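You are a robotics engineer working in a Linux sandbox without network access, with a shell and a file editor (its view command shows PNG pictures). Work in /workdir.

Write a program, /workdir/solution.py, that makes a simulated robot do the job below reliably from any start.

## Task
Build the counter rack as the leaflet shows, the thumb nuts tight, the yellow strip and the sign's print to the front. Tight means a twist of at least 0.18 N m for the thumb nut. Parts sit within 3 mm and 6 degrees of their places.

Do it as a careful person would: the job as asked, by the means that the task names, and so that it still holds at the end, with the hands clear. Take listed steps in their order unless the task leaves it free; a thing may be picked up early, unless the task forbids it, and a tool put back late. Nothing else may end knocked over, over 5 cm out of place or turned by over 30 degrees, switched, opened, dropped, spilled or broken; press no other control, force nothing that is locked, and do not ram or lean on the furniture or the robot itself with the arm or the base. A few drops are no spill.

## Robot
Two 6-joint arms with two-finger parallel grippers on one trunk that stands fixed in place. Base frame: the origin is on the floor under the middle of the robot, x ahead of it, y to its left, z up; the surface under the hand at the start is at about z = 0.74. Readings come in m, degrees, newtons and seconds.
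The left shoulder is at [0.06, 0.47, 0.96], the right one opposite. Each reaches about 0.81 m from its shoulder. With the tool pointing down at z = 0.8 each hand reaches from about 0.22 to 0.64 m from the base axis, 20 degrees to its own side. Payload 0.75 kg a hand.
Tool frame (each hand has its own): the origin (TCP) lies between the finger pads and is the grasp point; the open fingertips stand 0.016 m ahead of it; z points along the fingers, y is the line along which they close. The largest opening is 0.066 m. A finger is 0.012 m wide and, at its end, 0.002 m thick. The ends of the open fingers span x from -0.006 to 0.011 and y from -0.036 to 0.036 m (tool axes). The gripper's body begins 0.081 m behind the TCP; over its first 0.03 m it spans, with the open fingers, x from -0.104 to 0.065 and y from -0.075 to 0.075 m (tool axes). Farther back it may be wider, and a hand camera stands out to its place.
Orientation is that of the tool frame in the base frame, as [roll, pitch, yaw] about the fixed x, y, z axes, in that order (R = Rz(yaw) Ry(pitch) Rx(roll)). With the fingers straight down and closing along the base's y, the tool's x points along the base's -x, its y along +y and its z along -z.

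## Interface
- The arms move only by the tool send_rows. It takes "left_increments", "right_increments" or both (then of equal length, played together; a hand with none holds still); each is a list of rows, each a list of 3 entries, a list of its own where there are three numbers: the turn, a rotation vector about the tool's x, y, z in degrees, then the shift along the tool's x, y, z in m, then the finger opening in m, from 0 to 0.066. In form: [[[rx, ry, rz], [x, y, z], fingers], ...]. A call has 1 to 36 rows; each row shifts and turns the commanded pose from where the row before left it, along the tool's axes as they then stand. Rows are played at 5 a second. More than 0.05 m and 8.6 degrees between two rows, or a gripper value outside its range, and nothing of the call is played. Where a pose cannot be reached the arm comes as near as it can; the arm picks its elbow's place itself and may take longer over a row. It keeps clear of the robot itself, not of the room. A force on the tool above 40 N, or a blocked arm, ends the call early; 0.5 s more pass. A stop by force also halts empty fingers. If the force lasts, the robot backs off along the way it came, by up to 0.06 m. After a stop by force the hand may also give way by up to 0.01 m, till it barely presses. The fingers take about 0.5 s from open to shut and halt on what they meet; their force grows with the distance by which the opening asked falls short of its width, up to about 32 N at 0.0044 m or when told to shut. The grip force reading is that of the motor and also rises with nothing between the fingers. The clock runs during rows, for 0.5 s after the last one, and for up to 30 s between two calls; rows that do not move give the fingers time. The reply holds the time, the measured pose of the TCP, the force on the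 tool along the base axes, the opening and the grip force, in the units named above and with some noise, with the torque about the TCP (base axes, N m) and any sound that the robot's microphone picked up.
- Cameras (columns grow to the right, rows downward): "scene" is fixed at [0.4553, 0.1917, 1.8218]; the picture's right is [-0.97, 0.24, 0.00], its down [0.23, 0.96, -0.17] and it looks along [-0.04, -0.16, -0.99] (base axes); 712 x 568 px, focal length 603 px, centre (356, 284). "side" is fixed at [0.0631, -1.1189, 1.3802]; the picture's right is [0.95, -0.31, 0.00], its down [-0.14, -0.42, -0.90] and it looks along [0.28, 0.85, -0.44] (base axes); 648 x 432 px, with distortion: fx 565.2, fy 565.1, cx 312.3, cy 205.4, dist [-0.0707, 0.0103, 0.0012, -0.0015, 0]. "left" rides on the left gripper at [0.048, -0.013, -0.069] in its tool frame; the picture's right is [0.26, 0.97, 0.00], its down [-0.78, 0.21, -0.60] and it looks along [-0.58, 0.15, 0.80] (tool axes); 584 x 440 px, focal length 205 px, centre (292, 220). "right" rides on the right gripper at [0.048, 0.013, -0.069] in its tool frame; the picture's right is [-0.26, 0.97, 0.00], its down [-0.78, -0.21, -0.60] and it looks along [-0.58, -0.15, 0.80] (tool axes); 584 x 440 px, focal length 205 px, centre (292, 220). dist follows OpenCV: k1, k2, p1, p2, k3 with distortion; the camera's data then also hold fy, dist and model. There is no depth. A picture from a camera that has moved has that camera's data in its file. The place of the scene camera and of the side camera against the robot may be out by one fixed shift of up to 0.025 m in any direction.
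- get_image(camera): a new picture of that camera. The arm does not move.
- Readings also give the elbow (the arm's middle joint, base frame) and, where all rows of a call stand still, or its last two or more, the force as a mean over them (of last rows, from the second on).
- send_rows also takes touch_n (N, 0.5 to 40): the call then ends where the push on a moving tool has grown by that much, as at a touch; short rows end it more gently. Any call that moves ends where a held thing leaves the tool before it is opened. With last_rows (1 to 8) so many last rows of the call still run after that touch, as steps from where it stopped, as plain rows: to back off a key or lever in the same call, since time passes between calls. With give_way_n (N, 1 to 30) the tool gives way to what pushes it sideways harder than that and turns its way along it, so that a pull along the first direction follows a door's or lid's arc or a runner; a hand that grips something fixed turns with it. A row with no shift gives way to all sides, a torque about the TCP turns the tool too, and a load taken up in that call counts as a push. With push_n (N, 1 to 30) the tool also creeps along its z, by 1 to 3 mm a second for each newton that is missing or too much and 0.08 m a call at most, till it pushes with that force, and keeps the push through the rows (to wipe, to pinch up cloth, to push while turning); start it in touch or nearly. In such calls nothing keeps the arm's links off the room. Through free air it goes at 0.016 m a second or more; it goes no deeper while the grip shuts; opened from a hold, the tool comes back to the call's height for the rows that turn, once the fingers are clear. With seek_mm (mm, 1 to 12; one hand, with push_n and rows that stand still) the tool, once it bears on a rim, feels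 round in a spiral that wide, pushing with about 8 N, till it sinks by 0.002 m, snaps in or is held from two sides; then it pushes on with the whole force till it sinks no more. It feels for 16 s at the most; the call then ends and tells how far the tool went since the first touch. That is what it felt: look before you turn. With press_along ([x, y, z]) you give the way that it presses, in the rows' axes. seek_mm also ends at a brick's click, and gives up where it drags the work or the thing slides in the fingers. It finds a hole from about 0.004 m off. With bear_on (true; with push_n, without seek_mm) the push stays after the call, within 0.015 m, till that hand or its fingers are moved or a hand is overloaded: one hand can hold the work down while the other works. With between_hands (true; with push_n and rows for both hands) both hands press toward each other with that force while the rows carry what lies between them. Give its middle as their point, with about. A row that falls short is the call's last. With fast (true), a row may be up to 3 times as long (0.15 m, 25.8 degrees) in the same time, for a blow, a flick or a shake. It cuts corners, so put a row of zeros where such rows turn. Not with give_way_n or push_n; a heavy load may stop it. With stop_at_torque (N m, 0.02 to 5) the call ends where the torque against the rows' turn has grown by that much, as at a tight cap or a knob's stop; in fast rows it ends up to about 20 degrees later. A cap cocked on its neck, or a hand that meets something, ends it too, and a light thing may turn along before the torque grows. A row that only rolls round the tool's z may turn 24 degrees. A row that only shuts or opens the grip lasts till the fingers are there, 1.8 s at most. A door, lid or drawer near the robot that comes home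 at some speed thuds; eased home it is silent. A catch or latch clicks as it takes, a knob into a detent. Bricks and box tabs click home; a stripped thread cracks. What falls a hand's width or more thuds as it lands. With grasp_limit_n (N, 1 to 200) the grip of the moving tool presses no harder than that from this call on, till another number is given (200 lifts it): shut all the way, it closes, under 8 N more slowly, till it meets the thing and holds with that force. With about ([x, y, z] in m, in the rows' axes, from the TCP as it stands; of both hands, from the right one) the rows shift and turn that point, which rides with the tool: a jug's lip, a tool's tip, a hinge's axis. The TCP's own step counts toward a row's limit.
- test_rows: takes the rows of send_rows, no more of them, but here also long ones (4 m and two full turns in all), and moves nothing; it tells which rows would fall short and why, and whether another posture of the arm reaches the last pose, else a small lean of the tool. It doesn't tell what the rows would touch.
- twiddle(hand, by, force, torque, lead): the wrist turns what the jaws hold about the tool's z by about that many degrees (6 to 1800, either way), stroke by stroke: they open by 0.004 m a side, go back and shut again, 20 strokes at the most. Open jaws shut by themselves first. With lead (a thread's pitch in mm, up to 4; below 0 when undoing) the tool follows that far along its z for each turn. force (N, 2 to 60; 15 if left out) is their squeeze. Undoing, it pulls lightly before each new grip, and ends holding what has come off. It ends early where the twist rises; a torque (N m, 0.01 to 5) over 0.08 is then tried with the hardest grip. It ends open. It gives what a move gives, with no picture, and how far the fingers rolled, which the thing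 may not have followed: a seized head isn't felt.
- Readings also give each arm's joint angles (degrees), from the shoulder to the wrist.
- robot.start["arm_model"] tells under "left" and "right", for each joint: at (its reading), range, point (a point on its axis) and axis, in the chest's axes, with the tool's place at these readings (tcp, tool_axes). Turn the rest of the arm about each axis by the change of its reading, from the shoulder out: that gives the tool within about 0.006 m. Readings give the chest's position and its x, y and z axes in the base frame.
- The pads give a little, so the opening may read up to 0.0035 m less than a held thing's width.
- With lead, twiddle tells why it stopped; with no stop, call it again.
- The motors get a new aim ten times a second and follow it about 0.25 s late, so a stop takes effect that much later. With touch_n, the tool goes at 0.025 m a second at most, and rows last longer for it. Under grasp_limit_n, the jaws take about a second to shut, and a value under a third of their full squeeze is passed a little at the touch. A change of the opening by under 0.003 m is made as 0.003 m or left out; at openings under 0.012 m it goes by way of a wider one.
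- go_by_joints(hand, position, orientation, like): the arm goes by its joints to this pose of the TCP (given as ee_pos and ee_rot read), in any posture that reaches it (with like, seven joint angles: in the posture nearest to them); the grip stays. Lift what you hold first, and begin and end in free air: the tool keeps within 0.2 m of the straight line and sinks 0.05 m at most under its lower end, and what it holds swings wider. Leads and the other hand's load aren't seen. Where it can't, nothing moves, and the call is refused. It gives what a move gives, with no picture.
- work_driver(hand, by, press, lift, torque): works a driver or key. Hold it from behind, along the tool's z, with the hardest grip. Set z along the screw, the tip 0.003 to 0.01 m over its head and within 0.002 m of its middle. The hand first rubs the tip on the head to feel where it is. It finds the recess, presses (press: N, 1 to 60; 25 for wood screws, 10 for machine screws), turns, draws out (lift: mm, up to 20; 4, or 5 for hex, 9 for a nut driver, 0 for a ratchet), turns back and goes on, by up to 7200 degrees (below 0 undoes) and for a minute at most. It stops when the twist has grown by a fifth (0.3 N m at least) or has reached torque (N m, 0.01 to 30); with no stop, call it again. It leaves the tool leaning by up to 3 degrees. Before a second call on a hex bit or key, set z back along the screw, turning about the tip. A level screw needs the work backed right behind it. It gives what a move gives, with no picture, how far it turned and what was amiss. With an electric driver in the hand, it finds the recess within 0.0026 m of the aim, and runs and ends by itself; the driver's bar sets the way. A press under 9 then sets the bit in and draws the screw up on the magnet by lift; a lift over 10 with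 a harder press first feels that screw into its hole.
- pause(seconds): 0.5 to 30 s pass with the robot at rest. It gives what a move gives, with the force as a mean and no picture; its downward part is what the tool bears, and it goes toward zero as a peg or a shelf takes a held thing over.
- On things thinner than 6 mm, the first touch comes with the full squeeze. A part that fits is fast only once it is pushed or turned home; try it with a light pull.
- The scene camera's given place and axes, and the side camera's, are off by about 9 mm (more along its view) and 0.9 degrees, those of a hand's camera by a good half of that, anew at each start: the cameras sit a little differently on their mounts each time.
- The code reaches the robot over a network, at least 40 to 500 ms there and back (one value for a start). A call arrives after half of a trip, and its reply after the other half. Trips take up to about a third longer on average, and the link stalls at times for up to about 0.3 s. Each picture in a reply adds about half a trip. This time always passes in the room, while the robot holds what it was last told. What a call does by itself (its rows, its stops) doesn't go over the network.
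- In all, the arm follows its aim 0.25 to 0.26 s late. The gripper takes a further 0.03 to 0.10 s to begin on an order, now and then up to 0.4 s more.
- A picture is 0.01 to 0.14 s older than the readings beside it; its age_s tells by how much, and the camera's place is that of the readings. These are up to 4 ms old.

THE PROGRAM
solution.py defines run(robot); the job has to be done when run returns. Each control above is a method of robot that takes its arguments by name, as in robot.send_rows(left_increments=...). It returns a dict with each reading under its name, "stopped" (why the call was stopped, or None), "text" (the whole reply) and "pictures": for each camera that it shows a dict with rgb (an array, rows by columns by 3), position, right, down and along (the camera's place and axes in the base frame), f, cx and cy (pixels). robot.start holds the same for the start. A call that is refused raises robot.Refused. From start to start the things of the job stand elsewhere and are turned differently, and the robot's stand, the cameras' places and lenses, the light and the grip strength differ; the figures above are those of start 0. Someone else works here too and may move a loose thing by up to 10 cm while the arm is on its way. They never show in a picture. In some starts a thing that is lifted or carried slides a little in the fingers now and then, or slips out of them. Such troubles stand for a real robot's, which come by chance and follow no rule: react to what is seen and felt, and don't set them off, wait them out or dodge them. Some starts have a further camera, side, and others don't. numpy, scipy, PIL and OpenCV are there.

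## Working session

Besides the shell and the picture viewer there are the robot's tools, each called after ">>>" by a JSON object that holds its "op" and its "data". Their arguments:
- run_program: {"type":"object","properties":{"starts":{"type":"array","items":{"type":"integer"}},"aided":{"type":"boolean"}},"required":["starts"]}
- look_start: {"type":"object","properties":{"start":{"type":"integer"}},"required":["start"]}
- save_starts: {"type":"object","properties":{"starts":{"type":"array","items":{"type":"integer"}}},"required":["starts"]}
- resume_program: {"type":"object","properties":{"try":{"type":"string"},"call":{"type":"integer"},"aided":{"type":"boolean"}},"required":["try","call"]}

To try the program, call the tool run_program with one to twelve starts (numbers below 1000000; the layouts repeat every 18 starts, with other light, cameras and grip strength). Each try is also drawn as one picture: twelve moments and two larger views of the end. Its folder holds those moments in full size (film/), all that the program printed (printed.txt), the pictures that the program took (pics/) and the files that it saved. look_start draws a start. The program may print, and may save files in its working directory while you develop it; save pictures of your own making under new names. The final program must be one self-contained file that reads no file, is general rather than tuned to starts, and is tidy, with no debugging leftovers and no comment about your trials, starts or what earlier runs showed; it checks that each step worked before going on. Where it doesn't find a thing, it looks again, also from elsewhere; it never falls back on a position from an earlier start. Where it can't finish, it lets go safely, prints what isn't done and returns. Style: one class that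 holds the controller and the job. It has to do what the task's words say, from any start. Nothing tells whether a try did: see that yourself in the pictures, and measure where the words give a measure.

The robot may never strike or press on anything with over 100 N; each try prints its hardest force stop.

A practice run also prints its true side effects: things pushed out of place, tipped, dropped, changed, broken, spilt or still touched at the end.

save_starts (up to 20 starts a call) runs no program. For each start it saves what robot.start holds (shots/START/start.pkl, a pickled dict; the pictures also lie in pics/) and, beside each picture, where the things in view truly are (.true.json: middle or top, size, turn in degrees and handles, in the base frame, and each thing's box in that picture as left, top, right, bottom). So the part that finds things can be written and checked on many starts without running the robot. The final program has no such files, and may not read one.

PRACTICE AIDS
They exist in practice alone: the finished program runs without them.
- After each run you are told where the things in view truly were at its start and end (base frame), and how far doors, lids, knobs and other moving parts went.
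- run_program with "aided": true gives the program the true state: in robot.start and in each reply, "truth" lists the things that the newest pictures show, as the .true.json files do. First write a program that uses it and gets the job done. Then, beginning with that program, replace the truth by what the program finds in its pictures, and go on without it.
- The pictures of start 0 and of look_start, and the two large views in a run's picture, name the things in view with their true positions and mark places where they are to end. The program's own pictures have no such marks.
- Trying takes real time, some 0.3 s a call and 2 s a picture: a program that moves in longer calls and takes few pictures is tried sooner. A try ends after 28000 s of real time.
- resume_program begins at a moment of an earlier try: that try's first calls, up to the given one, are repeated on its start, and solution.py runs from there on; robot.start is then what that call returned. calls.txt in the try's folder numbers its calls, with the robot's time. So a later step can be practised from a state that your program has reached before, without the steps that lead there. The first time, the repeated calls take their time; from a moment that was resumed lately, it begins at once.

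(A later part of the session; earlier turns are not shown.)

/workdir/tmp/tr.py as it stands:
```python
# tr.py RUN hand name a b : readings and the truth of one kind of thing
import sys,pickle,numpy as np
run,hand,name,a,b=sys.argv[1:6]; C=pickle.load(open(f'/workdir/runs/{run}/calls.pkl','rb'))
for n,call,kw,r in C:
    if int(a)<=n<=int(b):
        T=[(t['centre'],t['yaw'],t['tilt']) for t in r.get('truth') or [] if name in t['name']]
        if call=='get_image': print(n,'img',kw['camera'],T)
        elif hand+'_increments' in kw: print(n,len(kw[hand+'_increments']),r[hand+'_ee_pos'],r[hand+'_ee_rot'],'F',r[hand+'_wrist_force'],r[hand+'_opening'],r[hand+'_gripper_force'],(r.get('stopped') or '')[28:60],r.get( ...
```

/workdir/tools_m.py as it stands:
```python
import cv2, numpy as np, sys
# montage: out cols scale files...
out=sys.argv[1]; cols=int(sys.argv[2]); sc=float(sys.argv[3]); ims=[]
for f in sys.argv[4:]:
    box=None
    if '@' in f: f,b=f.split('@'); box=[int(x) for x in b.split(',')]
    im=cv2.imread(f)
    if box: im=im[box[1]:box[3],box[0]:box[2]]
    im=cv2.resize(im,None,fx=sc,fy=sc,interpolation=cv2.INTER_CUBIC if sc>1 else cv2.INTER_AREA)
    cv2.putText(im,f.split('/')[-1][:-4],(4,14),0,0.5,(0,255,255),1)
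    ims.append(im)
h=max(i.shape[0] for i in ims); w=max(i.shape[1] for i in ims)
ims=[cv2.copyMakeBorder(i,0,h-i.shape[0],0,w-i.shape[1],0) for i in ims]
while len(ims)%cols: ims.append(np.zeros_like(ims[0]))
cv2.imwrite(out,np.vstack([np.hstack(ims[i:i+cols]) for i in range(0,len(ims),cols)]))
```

```bash
cd /workdir; grep -n '"sign"' -A3 src/p4_styles.py | cut -c1-140; for r in 037_start77 037_start79 035_start59 037_start72 036_start71 037_start66 037_start75; do echo == $r; grep "miss sign\|PICK sign" runs/$r/log.txt | tail -2 | cut -c1-140; n=$(grep "miss sign" runs/$r/log.txt | tail -1 | sed 's/^\[\([0-9]*\).*/\1/'); h=$(grep "PICK sign" runs/$r/log.txt | tail -1 | awk '{print $4}'); (cd tmp; python3 tr.py $r $h price $((n-6)) $n | cut -c1-120); done
```

```text
56:    "sign": SimpleNamespace(
57-        grips=[(10 * abs(x), gripping((x, 0, 0.06), yaw, lean * DEG))
58-               for x in (0, -0.03, 0.03) for yaw in (0, np.pi) for lean in (0, -12, 12, -24, 24, -34, 34)],
59-        spins=AS_IT_IS, takes=tipped((0, -4, 4, -8, 8, -11, 11), 0.01),
== 037_start77
[642] miss sign [ 1.   1.5  2.1  0.3 -0.1  0.2] TRUE (array([  0. ,  71.2, 181. ]), 'tilt', 0, 'yaw', 0, [0.884, 0.959])
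[646] miss sign [0.8 1.1 0.6 0.2 0.  0.1] TRUE (array([  0.3,  67.2, 181. ]), 'tilt', 5, 'yaw', 0, [0.884, 0.959])
640 6 [0.4742, 0.051, 0.9462] [-179.0, -23.6, -95.9] F [8.0, -5.3, 11.9] 0.0019 32.8  
641 img left [([0.471, 0.012, 0.921], -94.0, 0)]
642 img right [([0.471, 0.012, 0.921], -94.0, 0)]
643 3 [0.4743, 0.0509, 0.9464] [-179.0, -23.7, -95.9] F [-8.0, 6.4, -4.0] 0.0019 33.4  
644 2 [0.4747, 0.0507, 0.9475] [-178.9, -23.7, -96.0] F [-6.3, 6.1, -3.2] 0.0338 0.1  
645 7 [0.4749, 0.0515, 0.9978] [-178.6, -23.7, -95.7] F [-14.5, 11.0, -5.2] 0.0338 0.2  
646 img right [([0.467, 0.012, 0.921], -94.0, 5)]
== 037_start79
[686] miss sign [-1.5  1.4  2.5 -0.2 -2.1  0.1] TRUE (array([ -0.3,  72. , 184. ]), 'tilt', 2, 'yaw', 0, [0.884, 0.964])
[690] miss sign [-0.5  0.9  0.6  4.4 -1.1 -0.8] TRUE (array([ -0.2,  68. , 181. ]), 'tilt', 5, 'yaw', 0, [0.884, 0.959])
684 6 [0.4363, 0.0764, 0.9523] [-179.9, 12.2, 91.4] F [4.0, 0.5, 11.0] 0.0019 33.0  
685 img left [([0.436, 0.048, 0.924], -91.0, 3)]
686 img right [([0.436, 0.048, 0.924], -91.0, 2)]
687 3 [0.4354, 0.0757, 0.9532] [-179.8, 12.2, 91.3] F [-8.7, 7.1, -4.8] 0.0019 33.0  
688 2 [0.4357, 0.0757, 0.9545] [-179.8, 12.2, 91.3] F [-6.7, 6.3, -4.9] 0.0338 0.1  
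689 7 [0.4362, 0.0753, 1.0058] [179.8, 12.4, 90.9] F [-13.6, 12.4, -6.6] 0.0338 0.1  
690 img right [([0.432, 0.048, 0.921], -91.0, 5)]
== 035_start59
[744] miss sign [ 0.8  0.4  1.3 -0.4 -0.1  0.3] TRUE (array([  1. ,  71.2, 181. ]), 'tilt', 0, 'yaw', 0, [0.884, 0.959])
[748] miss sign [ 0.5  0.6 -0.1 -1.1  0.1 -0. ] TRUE (array([  1.2,  68.3, 181. ]), 'tilt', 4, 'yaw', 0, [0.884, 0.959])
742 6 [0.4682, 0.0539, 0.9488] [-179.1, -24.1, -95.7] F [-1.0, 0.4, 6.5] 0.0019 20.3  
743 img left [([0.465, 0.016, 0.921], -94.0, 0)]
744 img right [([0.465, 0.015, 0.921], -94.0, 0)]
745 3 [0.4683, 0.0538, 0.9528] [-179.3, -24.2, -95.8] F [-8.5, 7.5, -4.8] 0.0019 21.4  
746 2 [0.469, 0.0533, 0.9524] [-178.9, -24.4, -95.9] F [9.3, -6.9, 2.1] 0.0339 0.1  
747 7 [0.468, 0.0535, 1.0009] [-179.2, -24.4, -95.8] F [-14.1, 10.7, -5.3] 0.0339 0.1  
748 img right [([0.462, 0.015, 0.921], -94.0, 4)]
== 037_start72
[713] miss sign [ 1.8 -0.1  1.9  0.4 -0.  -0.2] TRUE (array([  1.1,  70.2, 181. ]), 'tilt', 0, 'yaw', 0, [0.884, 0.959])
[717] miss sign [ 1.   1.5  0.6 -4.9 -0.2 -0.2] TRUE (array([  1. ,  72.2, 181. ]), 'tilt', 3, 'yaw', 0, [0.884, 0.959])
711 6 [0.4704, 0.0426, 0.9466] [-178.7, -23.0, -94.4] F [12.3, -7.3, 12.5] 0.0018 33.4  
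712 img left [([0.469, 0.009, 0.921], -94.0, 0)]
713 img right [([0.469, 0.009, 0.921], -94.0, 0)]
714 3 [0.4697, 0.0425, 0.9471] [-178.9, -23.1, -94.3] F [-3.8, 1.3, -3.4] 0.0018 33.6  
715 2 [0.4697, 0.0422, 0.9486] [-178.8, -23.1, -94.4] F [-11.0, 8.2, -5.1] 0.0338 0.1  
716 7 [0.4706, 0.0432, 0.9985] [-178.5, -23.0, -94.0] F [-17.9, 15.6, -7.3] 0.0338 0.1  
717 img right [([0.471, 0.009, 0.921], -94.0, 3)]
== 036_start71
[779] miss sign [-0.9 -0.5  1.9  0.3 -0.1  0.1] TRUE (array([  0.,  70., 182.]), 'tilt', 0, 'yaw', 0, [0.884, 0.959])
[783] miss sign [-0.9  1.8  1.  -5.6 -0.4 -0.4] TRUE (array([  0.,  72., 182.]), 'tilt', 3, 'yaw', 0, [0.884, 0.959])
777 6 [0.4704, 0.042, 0.9523] [179.0, -15.4, -88.0] F [19.3, -17.6, 3.3] 0.0018 32.6  
778 img left [([0.472, 0.004, 0.922], -90.0, 0)]
779 img right [([0.471, 0.004, 0.922], -90.0, 0)]
780 3 [0.4696, 0.0417, 0.9529] [179.0, -15.5, -88.1] F [11.0, -9.6, 2.8] 0.0018 32.6  
781 2 [0.4695, 0.0418, 0.9527] [179.0, -15.4, -88.1] F [6.9, -6.7, 2.8] 0.0338 0.1  
782 7 [0.4557, 0.0552, 1.0062] [178.9, -15.3, -88.3] F [0.7, -0.9, -5.2] 0.0338 0.0  
783 img right [([0.473, 0.004, 0.922], -90.0, 3)]
== 037_start66
[654] miss sign [0.7 2.  0.5 0.4 0.1 0.6] TRUE (array([  1.,  71., 181.]), 'tilt', 0, 'yaw', 0, [0.884, 0.959])
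[658] miss sign [-0.4  1.8  0.3 -2.7 -0.2 -0.1] TRUE (array([  0.,  71., 181.]), 'tilt', 0, 'yaw', 0, [0.884, 0.959])
652 6 [0.4613, 0.0399, 0.9525] [-178.4, 25.7, 90.7] F [8.4, -6.1, 13.5] 0.002 33.2  
653 img left [([0.46, 0.008, 0.921], -90.0, 0)]
654 img right [([0.46, 0.008, 0.921], -90.0, 0)]
655 3 [0.4607, 0.0398, 0.9528] [-178.3, 25.7, 90.7] F [-6.2, 4.5, -3.4] 0.002 32.8  
656 2 [0.4602, 0.0403, 0.9531] [-178.2, 25.5, 90.7] F [-6.1, 5.0, -3.8] 0.0339 0.1  
657 7 [0.4605, 0.04, 1.0029] [-178.2, 25.5, 90.5] F [-15.1, 12.5, -5.2] 0.0339 0.0  
658 img right [([0.459, 0.009, 0.921], -90.0, 0)]
== 037_start75
[612] miss sign [-0.5 -0.7  1.4 -1.1  0.1  0.5] TRUE (array([  0.,  71., 181.]), 'tilt', 0, 'yaw', 0, [0.884, 0.959])
[616] miss sign [-0.7  1.8  0.4 -3.1 -0.2 -0.2] TRUE (array([  0.,  71., 181.]), 'tilt', 0, 'yaw', 0, [0.884, 0.959])
610 6 [0.4598, 0.0536, 0.9438] [179.7, -21.3, -92.4] F [5.4, -3.8, 10.1] 0.0018 32.4  
611 img left [([0.459, 0.015, 0.921], -90.0, 0)]
612 img right [([0.459, 0.015, 0.921], -90.0, 0)]
613 3 [0.4595, 0.053, 0.9439] [179.6, -21.4, -92.4] F [-1.8, 1.6, -1.8] 0.0018 32.9  
614 2 [0.4595, 0.0536, 0.9439] [179.7, -21.3, -92.5] F [0.9, 0.0, -2.2] 0.0339 0.1  
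615 7 [0.4612, 0.0533, 0.9932] [179.7, -21.1, -92.0] F [-14.3, 11.7, -4.6] 0.0339 0.0  
616 img right [([0.459, 0.015, 0.921], -90.0, 0)]
```

```bash
cd /workdir; ls runs/037_start77/v64* runs/037_start66/v65[3-9]*; grep -n "def sign_outline" -A14 src/p3_parts.py; sed -n 56,77p src/p4_styles.py; sed -n 1,149p src/p7_hands.py
```

```text
runs/037_start66/v653_pan+.jpg
runs/037_start66/v653_sign.jpg
runs/037_start66/v654_pan+.jpg
runs/037_start66/v654_sign.jpg
runs/037_start66/v658_pan+.jpg
runs/037_start66/v658_sign.jpg
runs/037_start77/v641_pan+.jpg
runs/037_start77/v641_sign.jpg
runs/037_start77/v642_pan+.jpg
runs/037_start77/v642_sign.jpg
runs/037_start77/v646_pan+.jpg
runs/037_start77/v646_sign.jpg
217:def sign_outline(eye):
218-    upright = shift(z=SIGN_HEIGHT / 2) @ turn(0, np.pi / 2)
219-    local, half = apply(inverse(upright), eye), SIGN_THICKNESS / 2
220-    faces = [rectangle((0, 0, z), SIGN_HALF, SIGN_HEIGHT / 2, YELLOW, 3 * MM) for z in (-half, half)]
221-    edges = [silhouette(*faces, local, (-half, half))]
222-    if local[2] < -half:
223-        faces[0][:, 9:] = np.where(facing(faces[0], local)[:, None], -YELLOW, ANY)
224-        edges = [faces[0], faces[1][facing(faces[1], local)]]
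225-    if local[2] > 0.25 * norm(local):
226-        edges.append(rectangle((0, -0.0045, half), 0.036, 0.0115, RED, 3 * MM))
227-    return placed(upright, np.vstack(edges))
228-
229-
230-def board_outline(half_x, half_y, eye):
231-    return silhouette(*(rectangle((0, 0, z), half_x, half_y, -BRIGHT) for z in (0, BOARD)), eye, (0, BOARD))
    "sign": SimpleNamespace(
        grips=[(10 * abs(x), gripping((x, 0, 0.06), yaw, lean * DEG))
               for x in (0, -0.03, 0.03) for yaw in (0, np.pi) for lean in (0, -12, 12, -24, 24, -34, 34)],
        spins=AS_IT_IS, takes=tipped((0, -4, 4, -8, 8, -11, 11), 0.01),
        width=SIGN_THICKNESS, opening=0.034, hover=0.06, lift=0.035, play=((2, 0.5, 1.5), (0.7, 1.5, 0.6)),
        feet=np.array([(-SIGN_HALF, 0, 0), (SIGN_HALF, 0, 0)]), entry=SLOT_TOP - PAN_FLOOR),
}


def tilt_of(place):
    return angle_between(place[:3, 2], UP)


def flat_side_up(place):
    """The same round part, spun so that its y axis is level."""
    return place @ turn(2, heading(place[2, :2])) if tilt_of(place) > 10 * DEG else place


def resting_poses(spot, radius, height):
    """The ways in which a round part may rest at a spot: upright, on its head, or on its side."""
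    lying = [pose(spot + radius * UP) @ turn(2, yaw * DEG) @ turn(1, -np.pi / 2) @ shift(z=-height / 2)
             for yaw in range(0, 360, 30)]

    # ---------------------------------------------------------------- handling

    def stance(self, hand, places, grip, opening, rise, ignore, limit=np.inf):
        """Of the places that a part may have, the best one for this grip, with its cost.

        The hand has to be clear of other things there and able to rise, with a margin unless it holds the part.
        """
        tools, best, margin = places @ grip, (limit, None), 0 if self.arms[hand].held else 3 * MM
        leans = np.arccos(np.clip(-tools[:, 2, 2], -1, 1)) / (30 * DEG) + 4 * np.abs(tools[:, 2, 1])
        for index in np.argsort(leans, kind="stable"):
            if leans[index] >= min(best[0], 2.4):
                break
            q = backward(hand, tools[index])
            lifted = [shift(z=z) @ tools[index] for z in (0, rise / 2, rise)]
            cost = leans[index] + 0.3 * (q[5] / np.pi) ** 2 + 0.3 * q[3] ** 2 + stretch(hand, lifted[-1])
            if cost < best[0] and all(reachable(hand, tool, REACH + 3 * MM - margin) for tool in lifted):
                lifted += [self.raised(hand, tools[index], tools[index][2, 3] + z) for z in (0.06, 0.12)]
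                gaps = self.clearances(hand, lifted, opening, [OTHER[hand], *ignore], loaded=False)
                cost += 30 * np.maximum(0, 0.015 - gaps).sum()
                if gaps.min() > margin - MM and cost < best[0]:
                    best = cost, places[index]
        return best if best[1] is not None else (np.inf, None)

    def choose_grip(self, hands, part, seats, rise, grips=None):
        """The hand and the grip that suit both the part's place and one of the seats, or None."""
        style, best = STYLES[part.kind], SimpleNamespace(cost=np.inf, hand=None)
        takes = (flat_side_up(part.place) if style.spins is ROUND else part.place) @ style.takes
        if not seats:
            return None
        puts = np.concatenate([seat @ style.spins for seat in seats])
        options = [(cost, np.arccos(np.clip(-(takes @ grip)[:, 2, 2].min(), -1, 1)) / (30 * DEG),
                    np.arccos(np.clip(-(puts @ grip)[:, 2, 2].min(), -1, 1)) / (30 * DEG), grip)
                   for cost, grip in grips or style.grips]
        for cost, least_take, least_put, grip in sorted(options, key=lambda option: sum(option[:3])):
            for hand in hands:
                if cost + least_take + least_put >= best.cost or max(least_take, least_put) > 2.4:
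                    break
                taking, take = self.stance(hand, takes, grip, style.opening, style.lift, [part],
                                           best.cost - cost - least_put)
                if take is not None:
                    putting, put = self.stance(hand, puts, grip, style.opening, rise, [part], best.cost - cost - taking)
                    if put is not None:
                        best = SimpleNamespace(cost=cost + taking + putting, hand=hand, grip=grip, seat=put,
                                               take=inverse(part.place) @ take)
        return best if best.hand else None

    def close_in(self, hand, part, tool):
        """Settles just above a grip and comes straight down to it, if a flat thing is seen to lie there still."""
        over = shift(z=0.022 if part.kind in FLAT else 0.012) @ tool
        self.move(hand, over)
        self.settle(hand, over, across=MM)
        if part.kind in FLAT:
            found = self.find([part], self.look(hand), 40, 1, least=0.4)
            if not found.seen or norm((found.place - part.place)[:2, 3]) > 0.035:
                self.forget(part)
                raise RuntimeError("the %s has been moved" % part.kind)
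        self.move(hand, tool, 0.04)

    def reach_for(self, hand, part, grip):
        """Brings the open fingers round a part, after a look at it from just above."""
        style, tool = STYLES[part.kind], part.place @ grip
        self.make_room(hand, tool[:3, 3])
        self.travel(hand, self.raised(hand, tool, tool[2, 3] + style.hover), style.opening)
        self.pinpoint(part, self.look(hand))
        self.close_in(hand, part, part.place @ grip)

    def pinpoint(self, part, view):
        """Measures a part that is about to be gripped. The guard's shiny wire is measured along with its stand."""
        doubt, swivel, least = 3.5, 0 if STYLES[part.kind].spins is ROUND and part.place[2, 2] > 0.9 else 2, 0.45
        if part is self.guard and part.carrier and self.sight(self.with_load(part.carrier), view, doubt, swivel).seen:
            doubt, swivel, least = 0.4, 0.4, 0.3
        found = self.find([part], view, doubt, swivel, sway=2.5 * (part is self.guard), least=least)
        if not found.seen:
            self.forget(part)
            raise RuntimeError("the %s isn't where it was" % part.kind)
        part.place = found.place

    def check_grip(self, hand, part):
        if not 0.2 < self.opening(hand) / STYLES[part.kind].width < 1 + 0.005 / STYLES[part.kind].width:
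            self.arms[hand].held = None
            self.forget(part)
            raise RuntimeError("the fingers don't hold the %s" % part.kind)

    def pick(self, part, choice):
        """Takes a part with the chosen grip, lifts it and checks how it sits in the fingers."""
        hand, arm = choice.hand, self.arms[choice.hand]
        self.reach_for(hand, part, choice.take @ choice.grip)
        pinch = choice.grip @ pose(PINCH)
        offset = to_twist(inverse(self.tool(hand) @ pose(PINCH)) @ part.place @ choice.take @ pinch)
        self.set_grip(hand, 0)
        self.check_grip(hand, part)
        # The pads centre the part and turn it into their plane; only the guard's wire may stay rolled.
        offset *= ALONG_PADS + np.eye(6)[3] * (part is self.guard)
        arm.hold = arm.grasp = pose(PINCH) @ from_twist(offset) @ inverse(pinch)
        home = part.place @ choice.take if STYLES[part.kind].spins is ROUND else part.place
        part.home = part.carrier, inverse(part.carrier.place) @ home if part.carrier else home
        arm.held, part.carrier = part, None
        self.rise(hand, STYLES[part.kind].lift, 0.05)
        self.check_grip(hand, part)
        self.check_hold(hand, self.look(hand))

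    def forget(self, part):
        """Notes that a part, and what it stood on, have to be looked for."""
        part.examined = (part.carrier or part).examined = False
        if part.kind == "nut":
            self.parts = without(self.parts, [part])

    def lose_part(self, hand):
        part, self.arms[hand].held = self.arms[hand].held, None
        if part is not None:
            self.forget(part)

    def fit_held(self, view, guess, basis, second, rack_doubt):
        """Fits the held part to its hand's view, and to the watcher's if there is one."""
        part = self.arms[view.hand].held
        targets = [target(view, part.outline, guess, np.pad(basis, ((0, 0), (0, 12 if second else 0))),
                          self.others(view.hand, [part]))]
        if second:
            depth = np.r_[0.01 * apply(inverse(guess), second.camera[:3, 3]), 0, 0, 0][:, None]
            slack = combined(adjoint(guess, self.watched.place) @ self.watched.doubt, depth,
                             spread(guess, guess, 0.3, 0.2))
            targets.append(target(second, part.outline, guess, np.hstack([basis, rack_doubt, slack]),
                                  self.others(second.hand, [part])))
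        found = locate(*targets)
        found.grasp = inverse(view.tool) @ guess @ from_twist(basis @ (found.state[:6] * ALONG_PADS))
        return found

    def check_hold(self, hand, view, second=None, rack_doubt=None):
        """Measures how the held part sits in the fingers, in the hand's own view and perhaps the watcher's too.

        It is taken to be where it was gripped unless it has plainly slid along the pads. As far as the second
        view shows the rack to stand elsewhere, within its doubt, that goes into the hold as well.
        """
        arm, part, fits = self.arms[hand], self.arms[hand].held, []
        for slide, looseness in SLIDES:
            guess = view.tool @ pose(-slide * view.tool[2, :3] * ALONG_PADS[:3]) @ arm.grasp
            play = spread(guess, view.tool @ pose(PINCH), *STYLES[part.kind].play)
            fits.append(self.fit_held(view, guess, play * looseness, second, rack_doubt))
            if fits[0].share > 0.85:
                break
        found, best = fits[0], max(fits, key=lambda option: option.merit)
        if best.merit > 1.25 * found.merit and best.share > 0.5:
            found, arm.grasp = best, best.grasp
        if found.count >= 15 and found.share >= 0.35:
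            arm.hold = inverse(view.tool) @ found.place
            if second:
                arm.hold = arm.hold @ from_twist(rack_doubt @ found.state[6:12])
        part.place = self.tool(hand) @ arm.hold
```

```bash
cd /workdir; python3 tools_m.py tmp/m.png 3 0.55 runs/037_start77/v641_sign.jpg runs/037_start77/v642_sign.jpg runs/037_start77/v646_sign.jpg runs/037_start66/v653_sign.jpg runs/037_start66/v654_sign.jpg runs/037_start66/v658_sign.jpg;  python3 -c "
from PIL import Image; print(Image.open('/workdir/tmp/m.png').size)"; grep -n "PICK sign" -A3 runs/037_start77/log.txt | cut -c1-120; ls runs/037_start77/v*sign.jpg | tr '\n' ' '
```

```text
(1926, 968)
505:[618] PICK sign left cost 2.6 lean 24 24 [ -5.  52.  57. -25.  72. -84.] [ -39.   40.   54.  -20.   73. -121.] to [0
506-[620]   fit ['left'] sign 105 0.82 strain 1.1 [-3.5 -1.5 -0.  -0.1 -0.  -0.1] sd [1.7 0.2 1.5]
507-[622] settle left True 1 [-1.9  0.1 -1.5] -> [-0.5 -0.4 -1.6] [0.1 0.  0. ]
508-[626]   fit ['left'] sign 71 1.0 strain 1.1 [ 1.3  0.2  1.7 -0.  -0.8  0.1] sd [1.7 0.3 1.4]
runs/037_start77/v618_sign.jpg runs/037_start77/v620_sign.jpg runs/037_start77/v626_sign.jpg runs/037_start77/v631_sign.jpg runs/037_start77/v632_sign.jpg runs/037_start77/v635_sign.jpg runs/037_start77/v636_sign.jpg runs/037_start77/v641_sign.jpg runs/037_start77/v642_sign.jpg runs/037_start77/v646_sign.jpg 
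```

View /workdir/tmp/m.png

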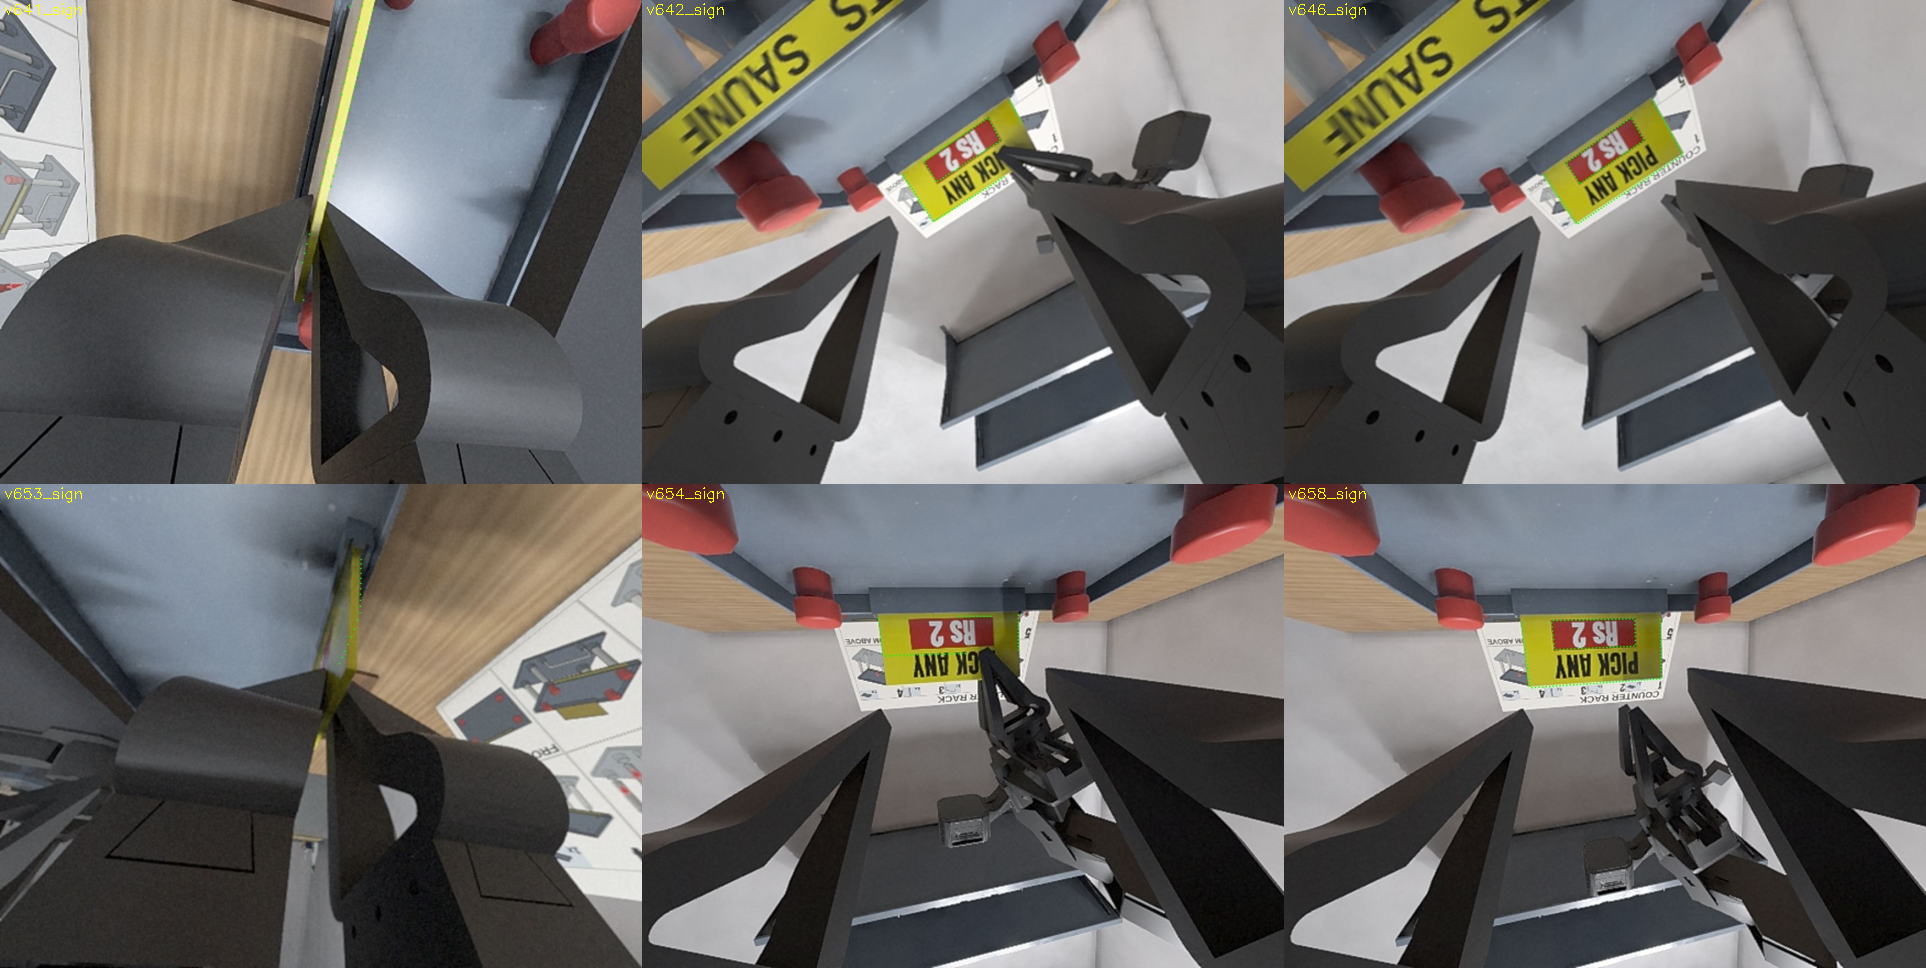

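```bash
cd /workdir; cat src/xb.py src/xc.py | cut -c1-200; sed -n 112,142p src/hook.py | cut -c1-220; tail -12 runs/037_start77/calls.txt; tail -4 runs/037_start77/log.txt | cut -c1-100; grep -n "def find\b" -A32 src/p6_survey.py; grep -n "def spread" -A12 src/p*.py | cut -d- -f3-
```

```text
def experiment(s):
    s.restore('/workdir/runs/025_start14/ck_thetoppan.pkl')
    s.only=['nut 1','nut 2','nut 3','nut 4','the sign','clearing the hands']; s.build()
def experiment(s):
    s.restore('/workdir/runs/025_start14/ck_thetoppan.pkl')
    hand='right'; arm=s.arms[hand]
    s.fetch_nut(hand,s.stud_seat(hand,s.pan.place@shift(*SOCKETS[3])))
    nut=arm.held
    for k in (3,2):
        seat=s.stud_seat(hand,s.pan.place@shift(*SOCKETS[k]))
        seat=s.stance(hand,seat@ROUND,inverse(arm.hold),0.042,0.008,[nut])[1]
        s.make_room(hand,seat[:3,3])
        def over(back,side,up): return shift(z=0.004+up)@seat@inverse(arm.hold)@shift(-back,side)
        s.log('seat',seat[:3,3],tilt_of(seat)/DEG,(backward(hand,over(0,0,0))/DEG).round())
        s.travel(hand,s.raised(hand,over(0,0,0),over(0,0,0.06)[2,3]))
        v=s.look(hand); s.check_hold(hand,v); s.sight([s.pan],v,4,1)
        seat=pose(s.stud_seat(hand,s.pan.place@shift(*SOCKETS[k]))[:3,3],seat[:3,:3])
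        for back,up in ((0.03,0.04),(0.012,0.03),(0.02,0.012)):
            s.move(hand,s.raised(hand,over(back,0,0),over(back,0,up)[2,3])); s.look(hand)
        s.move(hand,over(0,0.007,0.012)); s.move(hand,over(0,0.007,0.004),0.03,rest=2)
        z0=s.tool(hand)[2,3]; start=s.planned(hand)
        for d in (2,4,6,8,10):
            s.move(hand,shift(z=-d*MM)@start,0.02,rest=2)
            s.log('step',d,((s.tool(hand)-s.planned(hand))[:3,3]*1e3).round(1),'nut',((s.tool(hand)@arm.hold)[:3,3]*1e3).round(1),s.reading[hand+'_wrist_force'],s.reading.get(hand+'_mean force'))
            if s.tool(hand)[2,3]-(z0-d*MM)>1.5*MM: break
        s.look(hand); s.log(s.true_rel(nut),s.true('nut',seat[:3,3]),s.true('pan'),s.true('post',seat[:3,3]))
        s.move(hand,s.raised(hand,over(0.012,0,0),over(0.012,0,0.03)[2,3])); s.look(hand); s.log(s.true('pan'),s.true('post',seat[:3,3]))
    s.checkpoint('held')
    def draw(s,view,items,name,solids=()):
        im=cv2.resize((255*(view.rgb[...,::-1]/255.)**.7).astype(np.uint8),None,fx=2,fy=2,interpolation=cv2.INTER_CUBIC)
        for outline,place in items:
            _,px,_=edges_in(view,outline,place,solids)
            for u in px[in_sight(view,px)]: cv2.circle(im,tuple((((u+.5)*2-.5)*16).round().astype(int)),14,(0,255,0),-1,cv2.LINE_AA,4)
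        cv2.imwrite('v%03d_%s.jpg'%(getattr(view,'n',0),name.replace(' ','')),im,[1,80])
    def true(s,kind,near=None):
        T=[t for t in s.robot.truth or [] if NAMES.get(t['name'])==kind]
        if near is not None: T=sorted(T,key=lambda t:norm(np.array(t['centre'][:2])-near[:2]))[:1]
        return [(t['centre'],t.get('yaw'),t.get('tilt'),t.get('foot_top_z')) for t in T]
    def state(s,hand,note=''):
        r=s.reading; s.log(note,hand,'tcp',s.tool(hand)[:3,3],'F',r.get(hand+'_mean force',r[hand+'_wrist_force']),'T',r[hand+'_wrist_torque'],'open',r[hand+'_opening'],r[hand+'_gripper_force'],'lag',((s.arms[hand].aim-s
    def checkpoint(s,name):
        st={k:v for k,v in s.__dict__.items() if k not in('robot','reading','views','log','only','faults','max_faults')}
        parts=s.parts+[a.held for a in s.arms.values() if a.held]
        for p in parts: p.outline=None
        pickle.dump(st,open('ck_%s.pkl'%name,'wb'))
        for p in parts: p.outline=KINDS[p.kind][0]
        s.log('CHECKPOINT',name)
    def restore(s,path):
        s.__dict__.update(pickle.load(open(path,'rb')))
        for p in s.parts:
            q=make_part(p.kind,p.place); p.outline,p.solids,p.points=q.outline,q.solids,q.points
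    def dump(s):
        pickle.dump(s.views,open('views.pkl','wb')); pickle.dump(s.robot.calls,open('calls.pkl','wb'))
def run(robot):
    d=Dev(robot); t=time.time()
    try: experiment(d)
    except (Exception,KeyboardInterrupt):
        print(traceback.format_exc()[-600:])
    finally: d.dump(); print('real',round(time.time()-t),'cpu',round(time.process_time()),'calls',d.robot.n)
637 1565.2 s send_rows
638 1566.9 s send_rows
639 1568.6 s send_rows
640 1570.4 s send_rows
641 1570.6 s get_image
642 1571.4 s get_image
643 1575.9 s send_rows
644 1577.2 s send_rows
645 1579.2 s send_rows
646 1579.4 s get_image
647 1585.1 s send_rows
648 1590.2 s send_rows
[646] miss sign [0.8 1.1 0.6 0.2 0.  0.1] TRUE (array([  0.3,  67.2, 181. ]), 'tilt', 5, 'yaw', 0, [
[646] CHECKPOINT thesign
[646] ===== clearing the hands t 1579.2 cpu 180
[648] CHECKPOINT clearingthehands
14:    def find(self, parts, view, doubt, swivel, guess=None, sway=0, least=0.45):
15-        """Fits resting parts as one to a view; they may be this far (mm, degrees) from where they are expected."""
16-        guess = parts[0].place if guess is None else guess
17-        basis = combined(spread(guess, pose(guess[:3, 3]), (doubt, doubt, 1.5), (0.2, 0.2, swivel)),
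18-                         spread(guess, guess @ shift(z=0.012), 0, (sway, 0, 0)))
19-        if parts[0].kind in FLAT:
20-            basis = combined(basis, spread(guess, view.camera, *view.doubt))
21-        found = locate(target(view, joined(parts), guess, basis, self.others(view.hand, parts)))
22-        found.seen = found.count >= 8 and found.share >= (least if found.count >= 15 else 0.7)
23-        found.gone = found.share < 0.35 and found.count > 150 * found.share
24-        if not found.seen:
25-            found.place, found.doubt = guess, basis
26-        found.change = found.place @ inverse(parts[0].place)
27-        return found
28-
29-    def sight(self, parts, view, doubt, swivel):
30-        """Measures resting parts and takes along what they carry or are fitted to."""
31-        found, main = self.find(parts, view, doubt, swivel), parts[0]
32-        self.shift_parts(self.with_load(self.base if main is self.pan and main.carrier else main), found.change)
33-        return found
34-
35-    def overhead(self):
36-        picture = self.picture("scene")
37-        fix, doubt = (np.eye(4), (12, 0.3)) if self.scene_fix is None else (self.scene_fix, (3, 0.3))
38-        view = make_view(picture, fix @ camera_pose(picture))
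39-        view.hand, view.doubt = None, doubt
40-        return view
41-
42-    def overviews(self):
43-        """Views of the table: from the scene camera, and then, if more are wanted, from each hand."""
44-        for hand in HANDS:
45-            self.park(hand)
46-        yield self.overhead()
src/p2_vision.py:161:def spread(place, frame, shifts, turns):
    """Uncertainty of a pose (mm and degrees, in the axes of a frame) as twists in the pose's own frame."""
    return adjoint(place, frame) * np.r_[np.broadcast_to(shifts, 3) * MM, np.broadcast_to(turns, 3) * DEG]


def combined(*bases):
    """Independent uncertainties as one, in six columns."""
    axes, sizes, _ = np.linalg.svd(np.hstack(bases), full_matrices=False)
    return axes * sizes


def slope(view, scale):
    if scale not in view.slopes:
```

```bash
cd /workdir; cmp solution.py finals/f038.py && echo same; cat src/p[0-9]*_*.py | cmp - finals/f038.py && echo srcsame; ls src; cat src/mk.sh; grep -n "def " src/p8_job.py
```

```text
same
srcsame
an1.py
f1.py
fake.py
hook.py
lib.py
mk.sh
p0_head.py
p1_geom.py
p2_vision.py
p3_parts.py
p3b_survey.py
p4_styles.py
p5_control.py
p6_survey.py
p7_hands.py
p8_job.py
p9_tail.py
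x1.py
x2.py
x3.py
x4.py
x5.py
x6.py
x7.py
x8.py
x9.py
xa.py
xb.py
xc.py
#!/bin/bash
# mk.sh experiment.py : builds a development solution.py
cd /workdir/src; cat p[0-8]*_*.py hook.py $1 > ../solution.py; python3 -m py_compile ../solution.py && echo built
4:    def socket_grips(self, hand, places):
20:    def choose_sockets(self, places):
36:    def slide_base(self, route):
70:    def place_base(self):
86:    def holder(self, kind):
89:    def mount(self, part, rack, local):
113:    def check_seated(self, hand, part, rack, local):
130:    def loose(self, kind):
136:    def fit_guard(self):
139:    def fit_post(self, socket):
142:    def fit_pan(self):
147:    def fit_sign(self):
152:    def stud_seat(self, hand, hole):
161:    def handy(self, hands, nut, place, rack=(), lean=0):
170:    def free_spots(self, nut):
179:    def move_nut(self, hands, nut, rack=()):
191:    def sort_nuts(self):
207:    def holds_upright(self, hand):
210:    def fetch_nut(self, hand, seat):
229:    def regrip(self, hand, nut):
242:    def twist(self, hand):
245:    def draw_tight(self, hand):
262:    def tighten(self, hand, nut):
276:    def look_past(self, hand, top):
287:    def dip(self, hand, top):
301:    def sight_stud(self, view, socket, height=None):
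308:    def slip_on(self, hand, socket, top):
332:    def start_nut(self, hand, socket, seat):
353:    def fit_nut(self, hand, socket):
375:    def recover(self):
386:    def attempt(self, name, step):
398:    def steps(self):
406:    def withdraw(self):
412:    def build(self):
```

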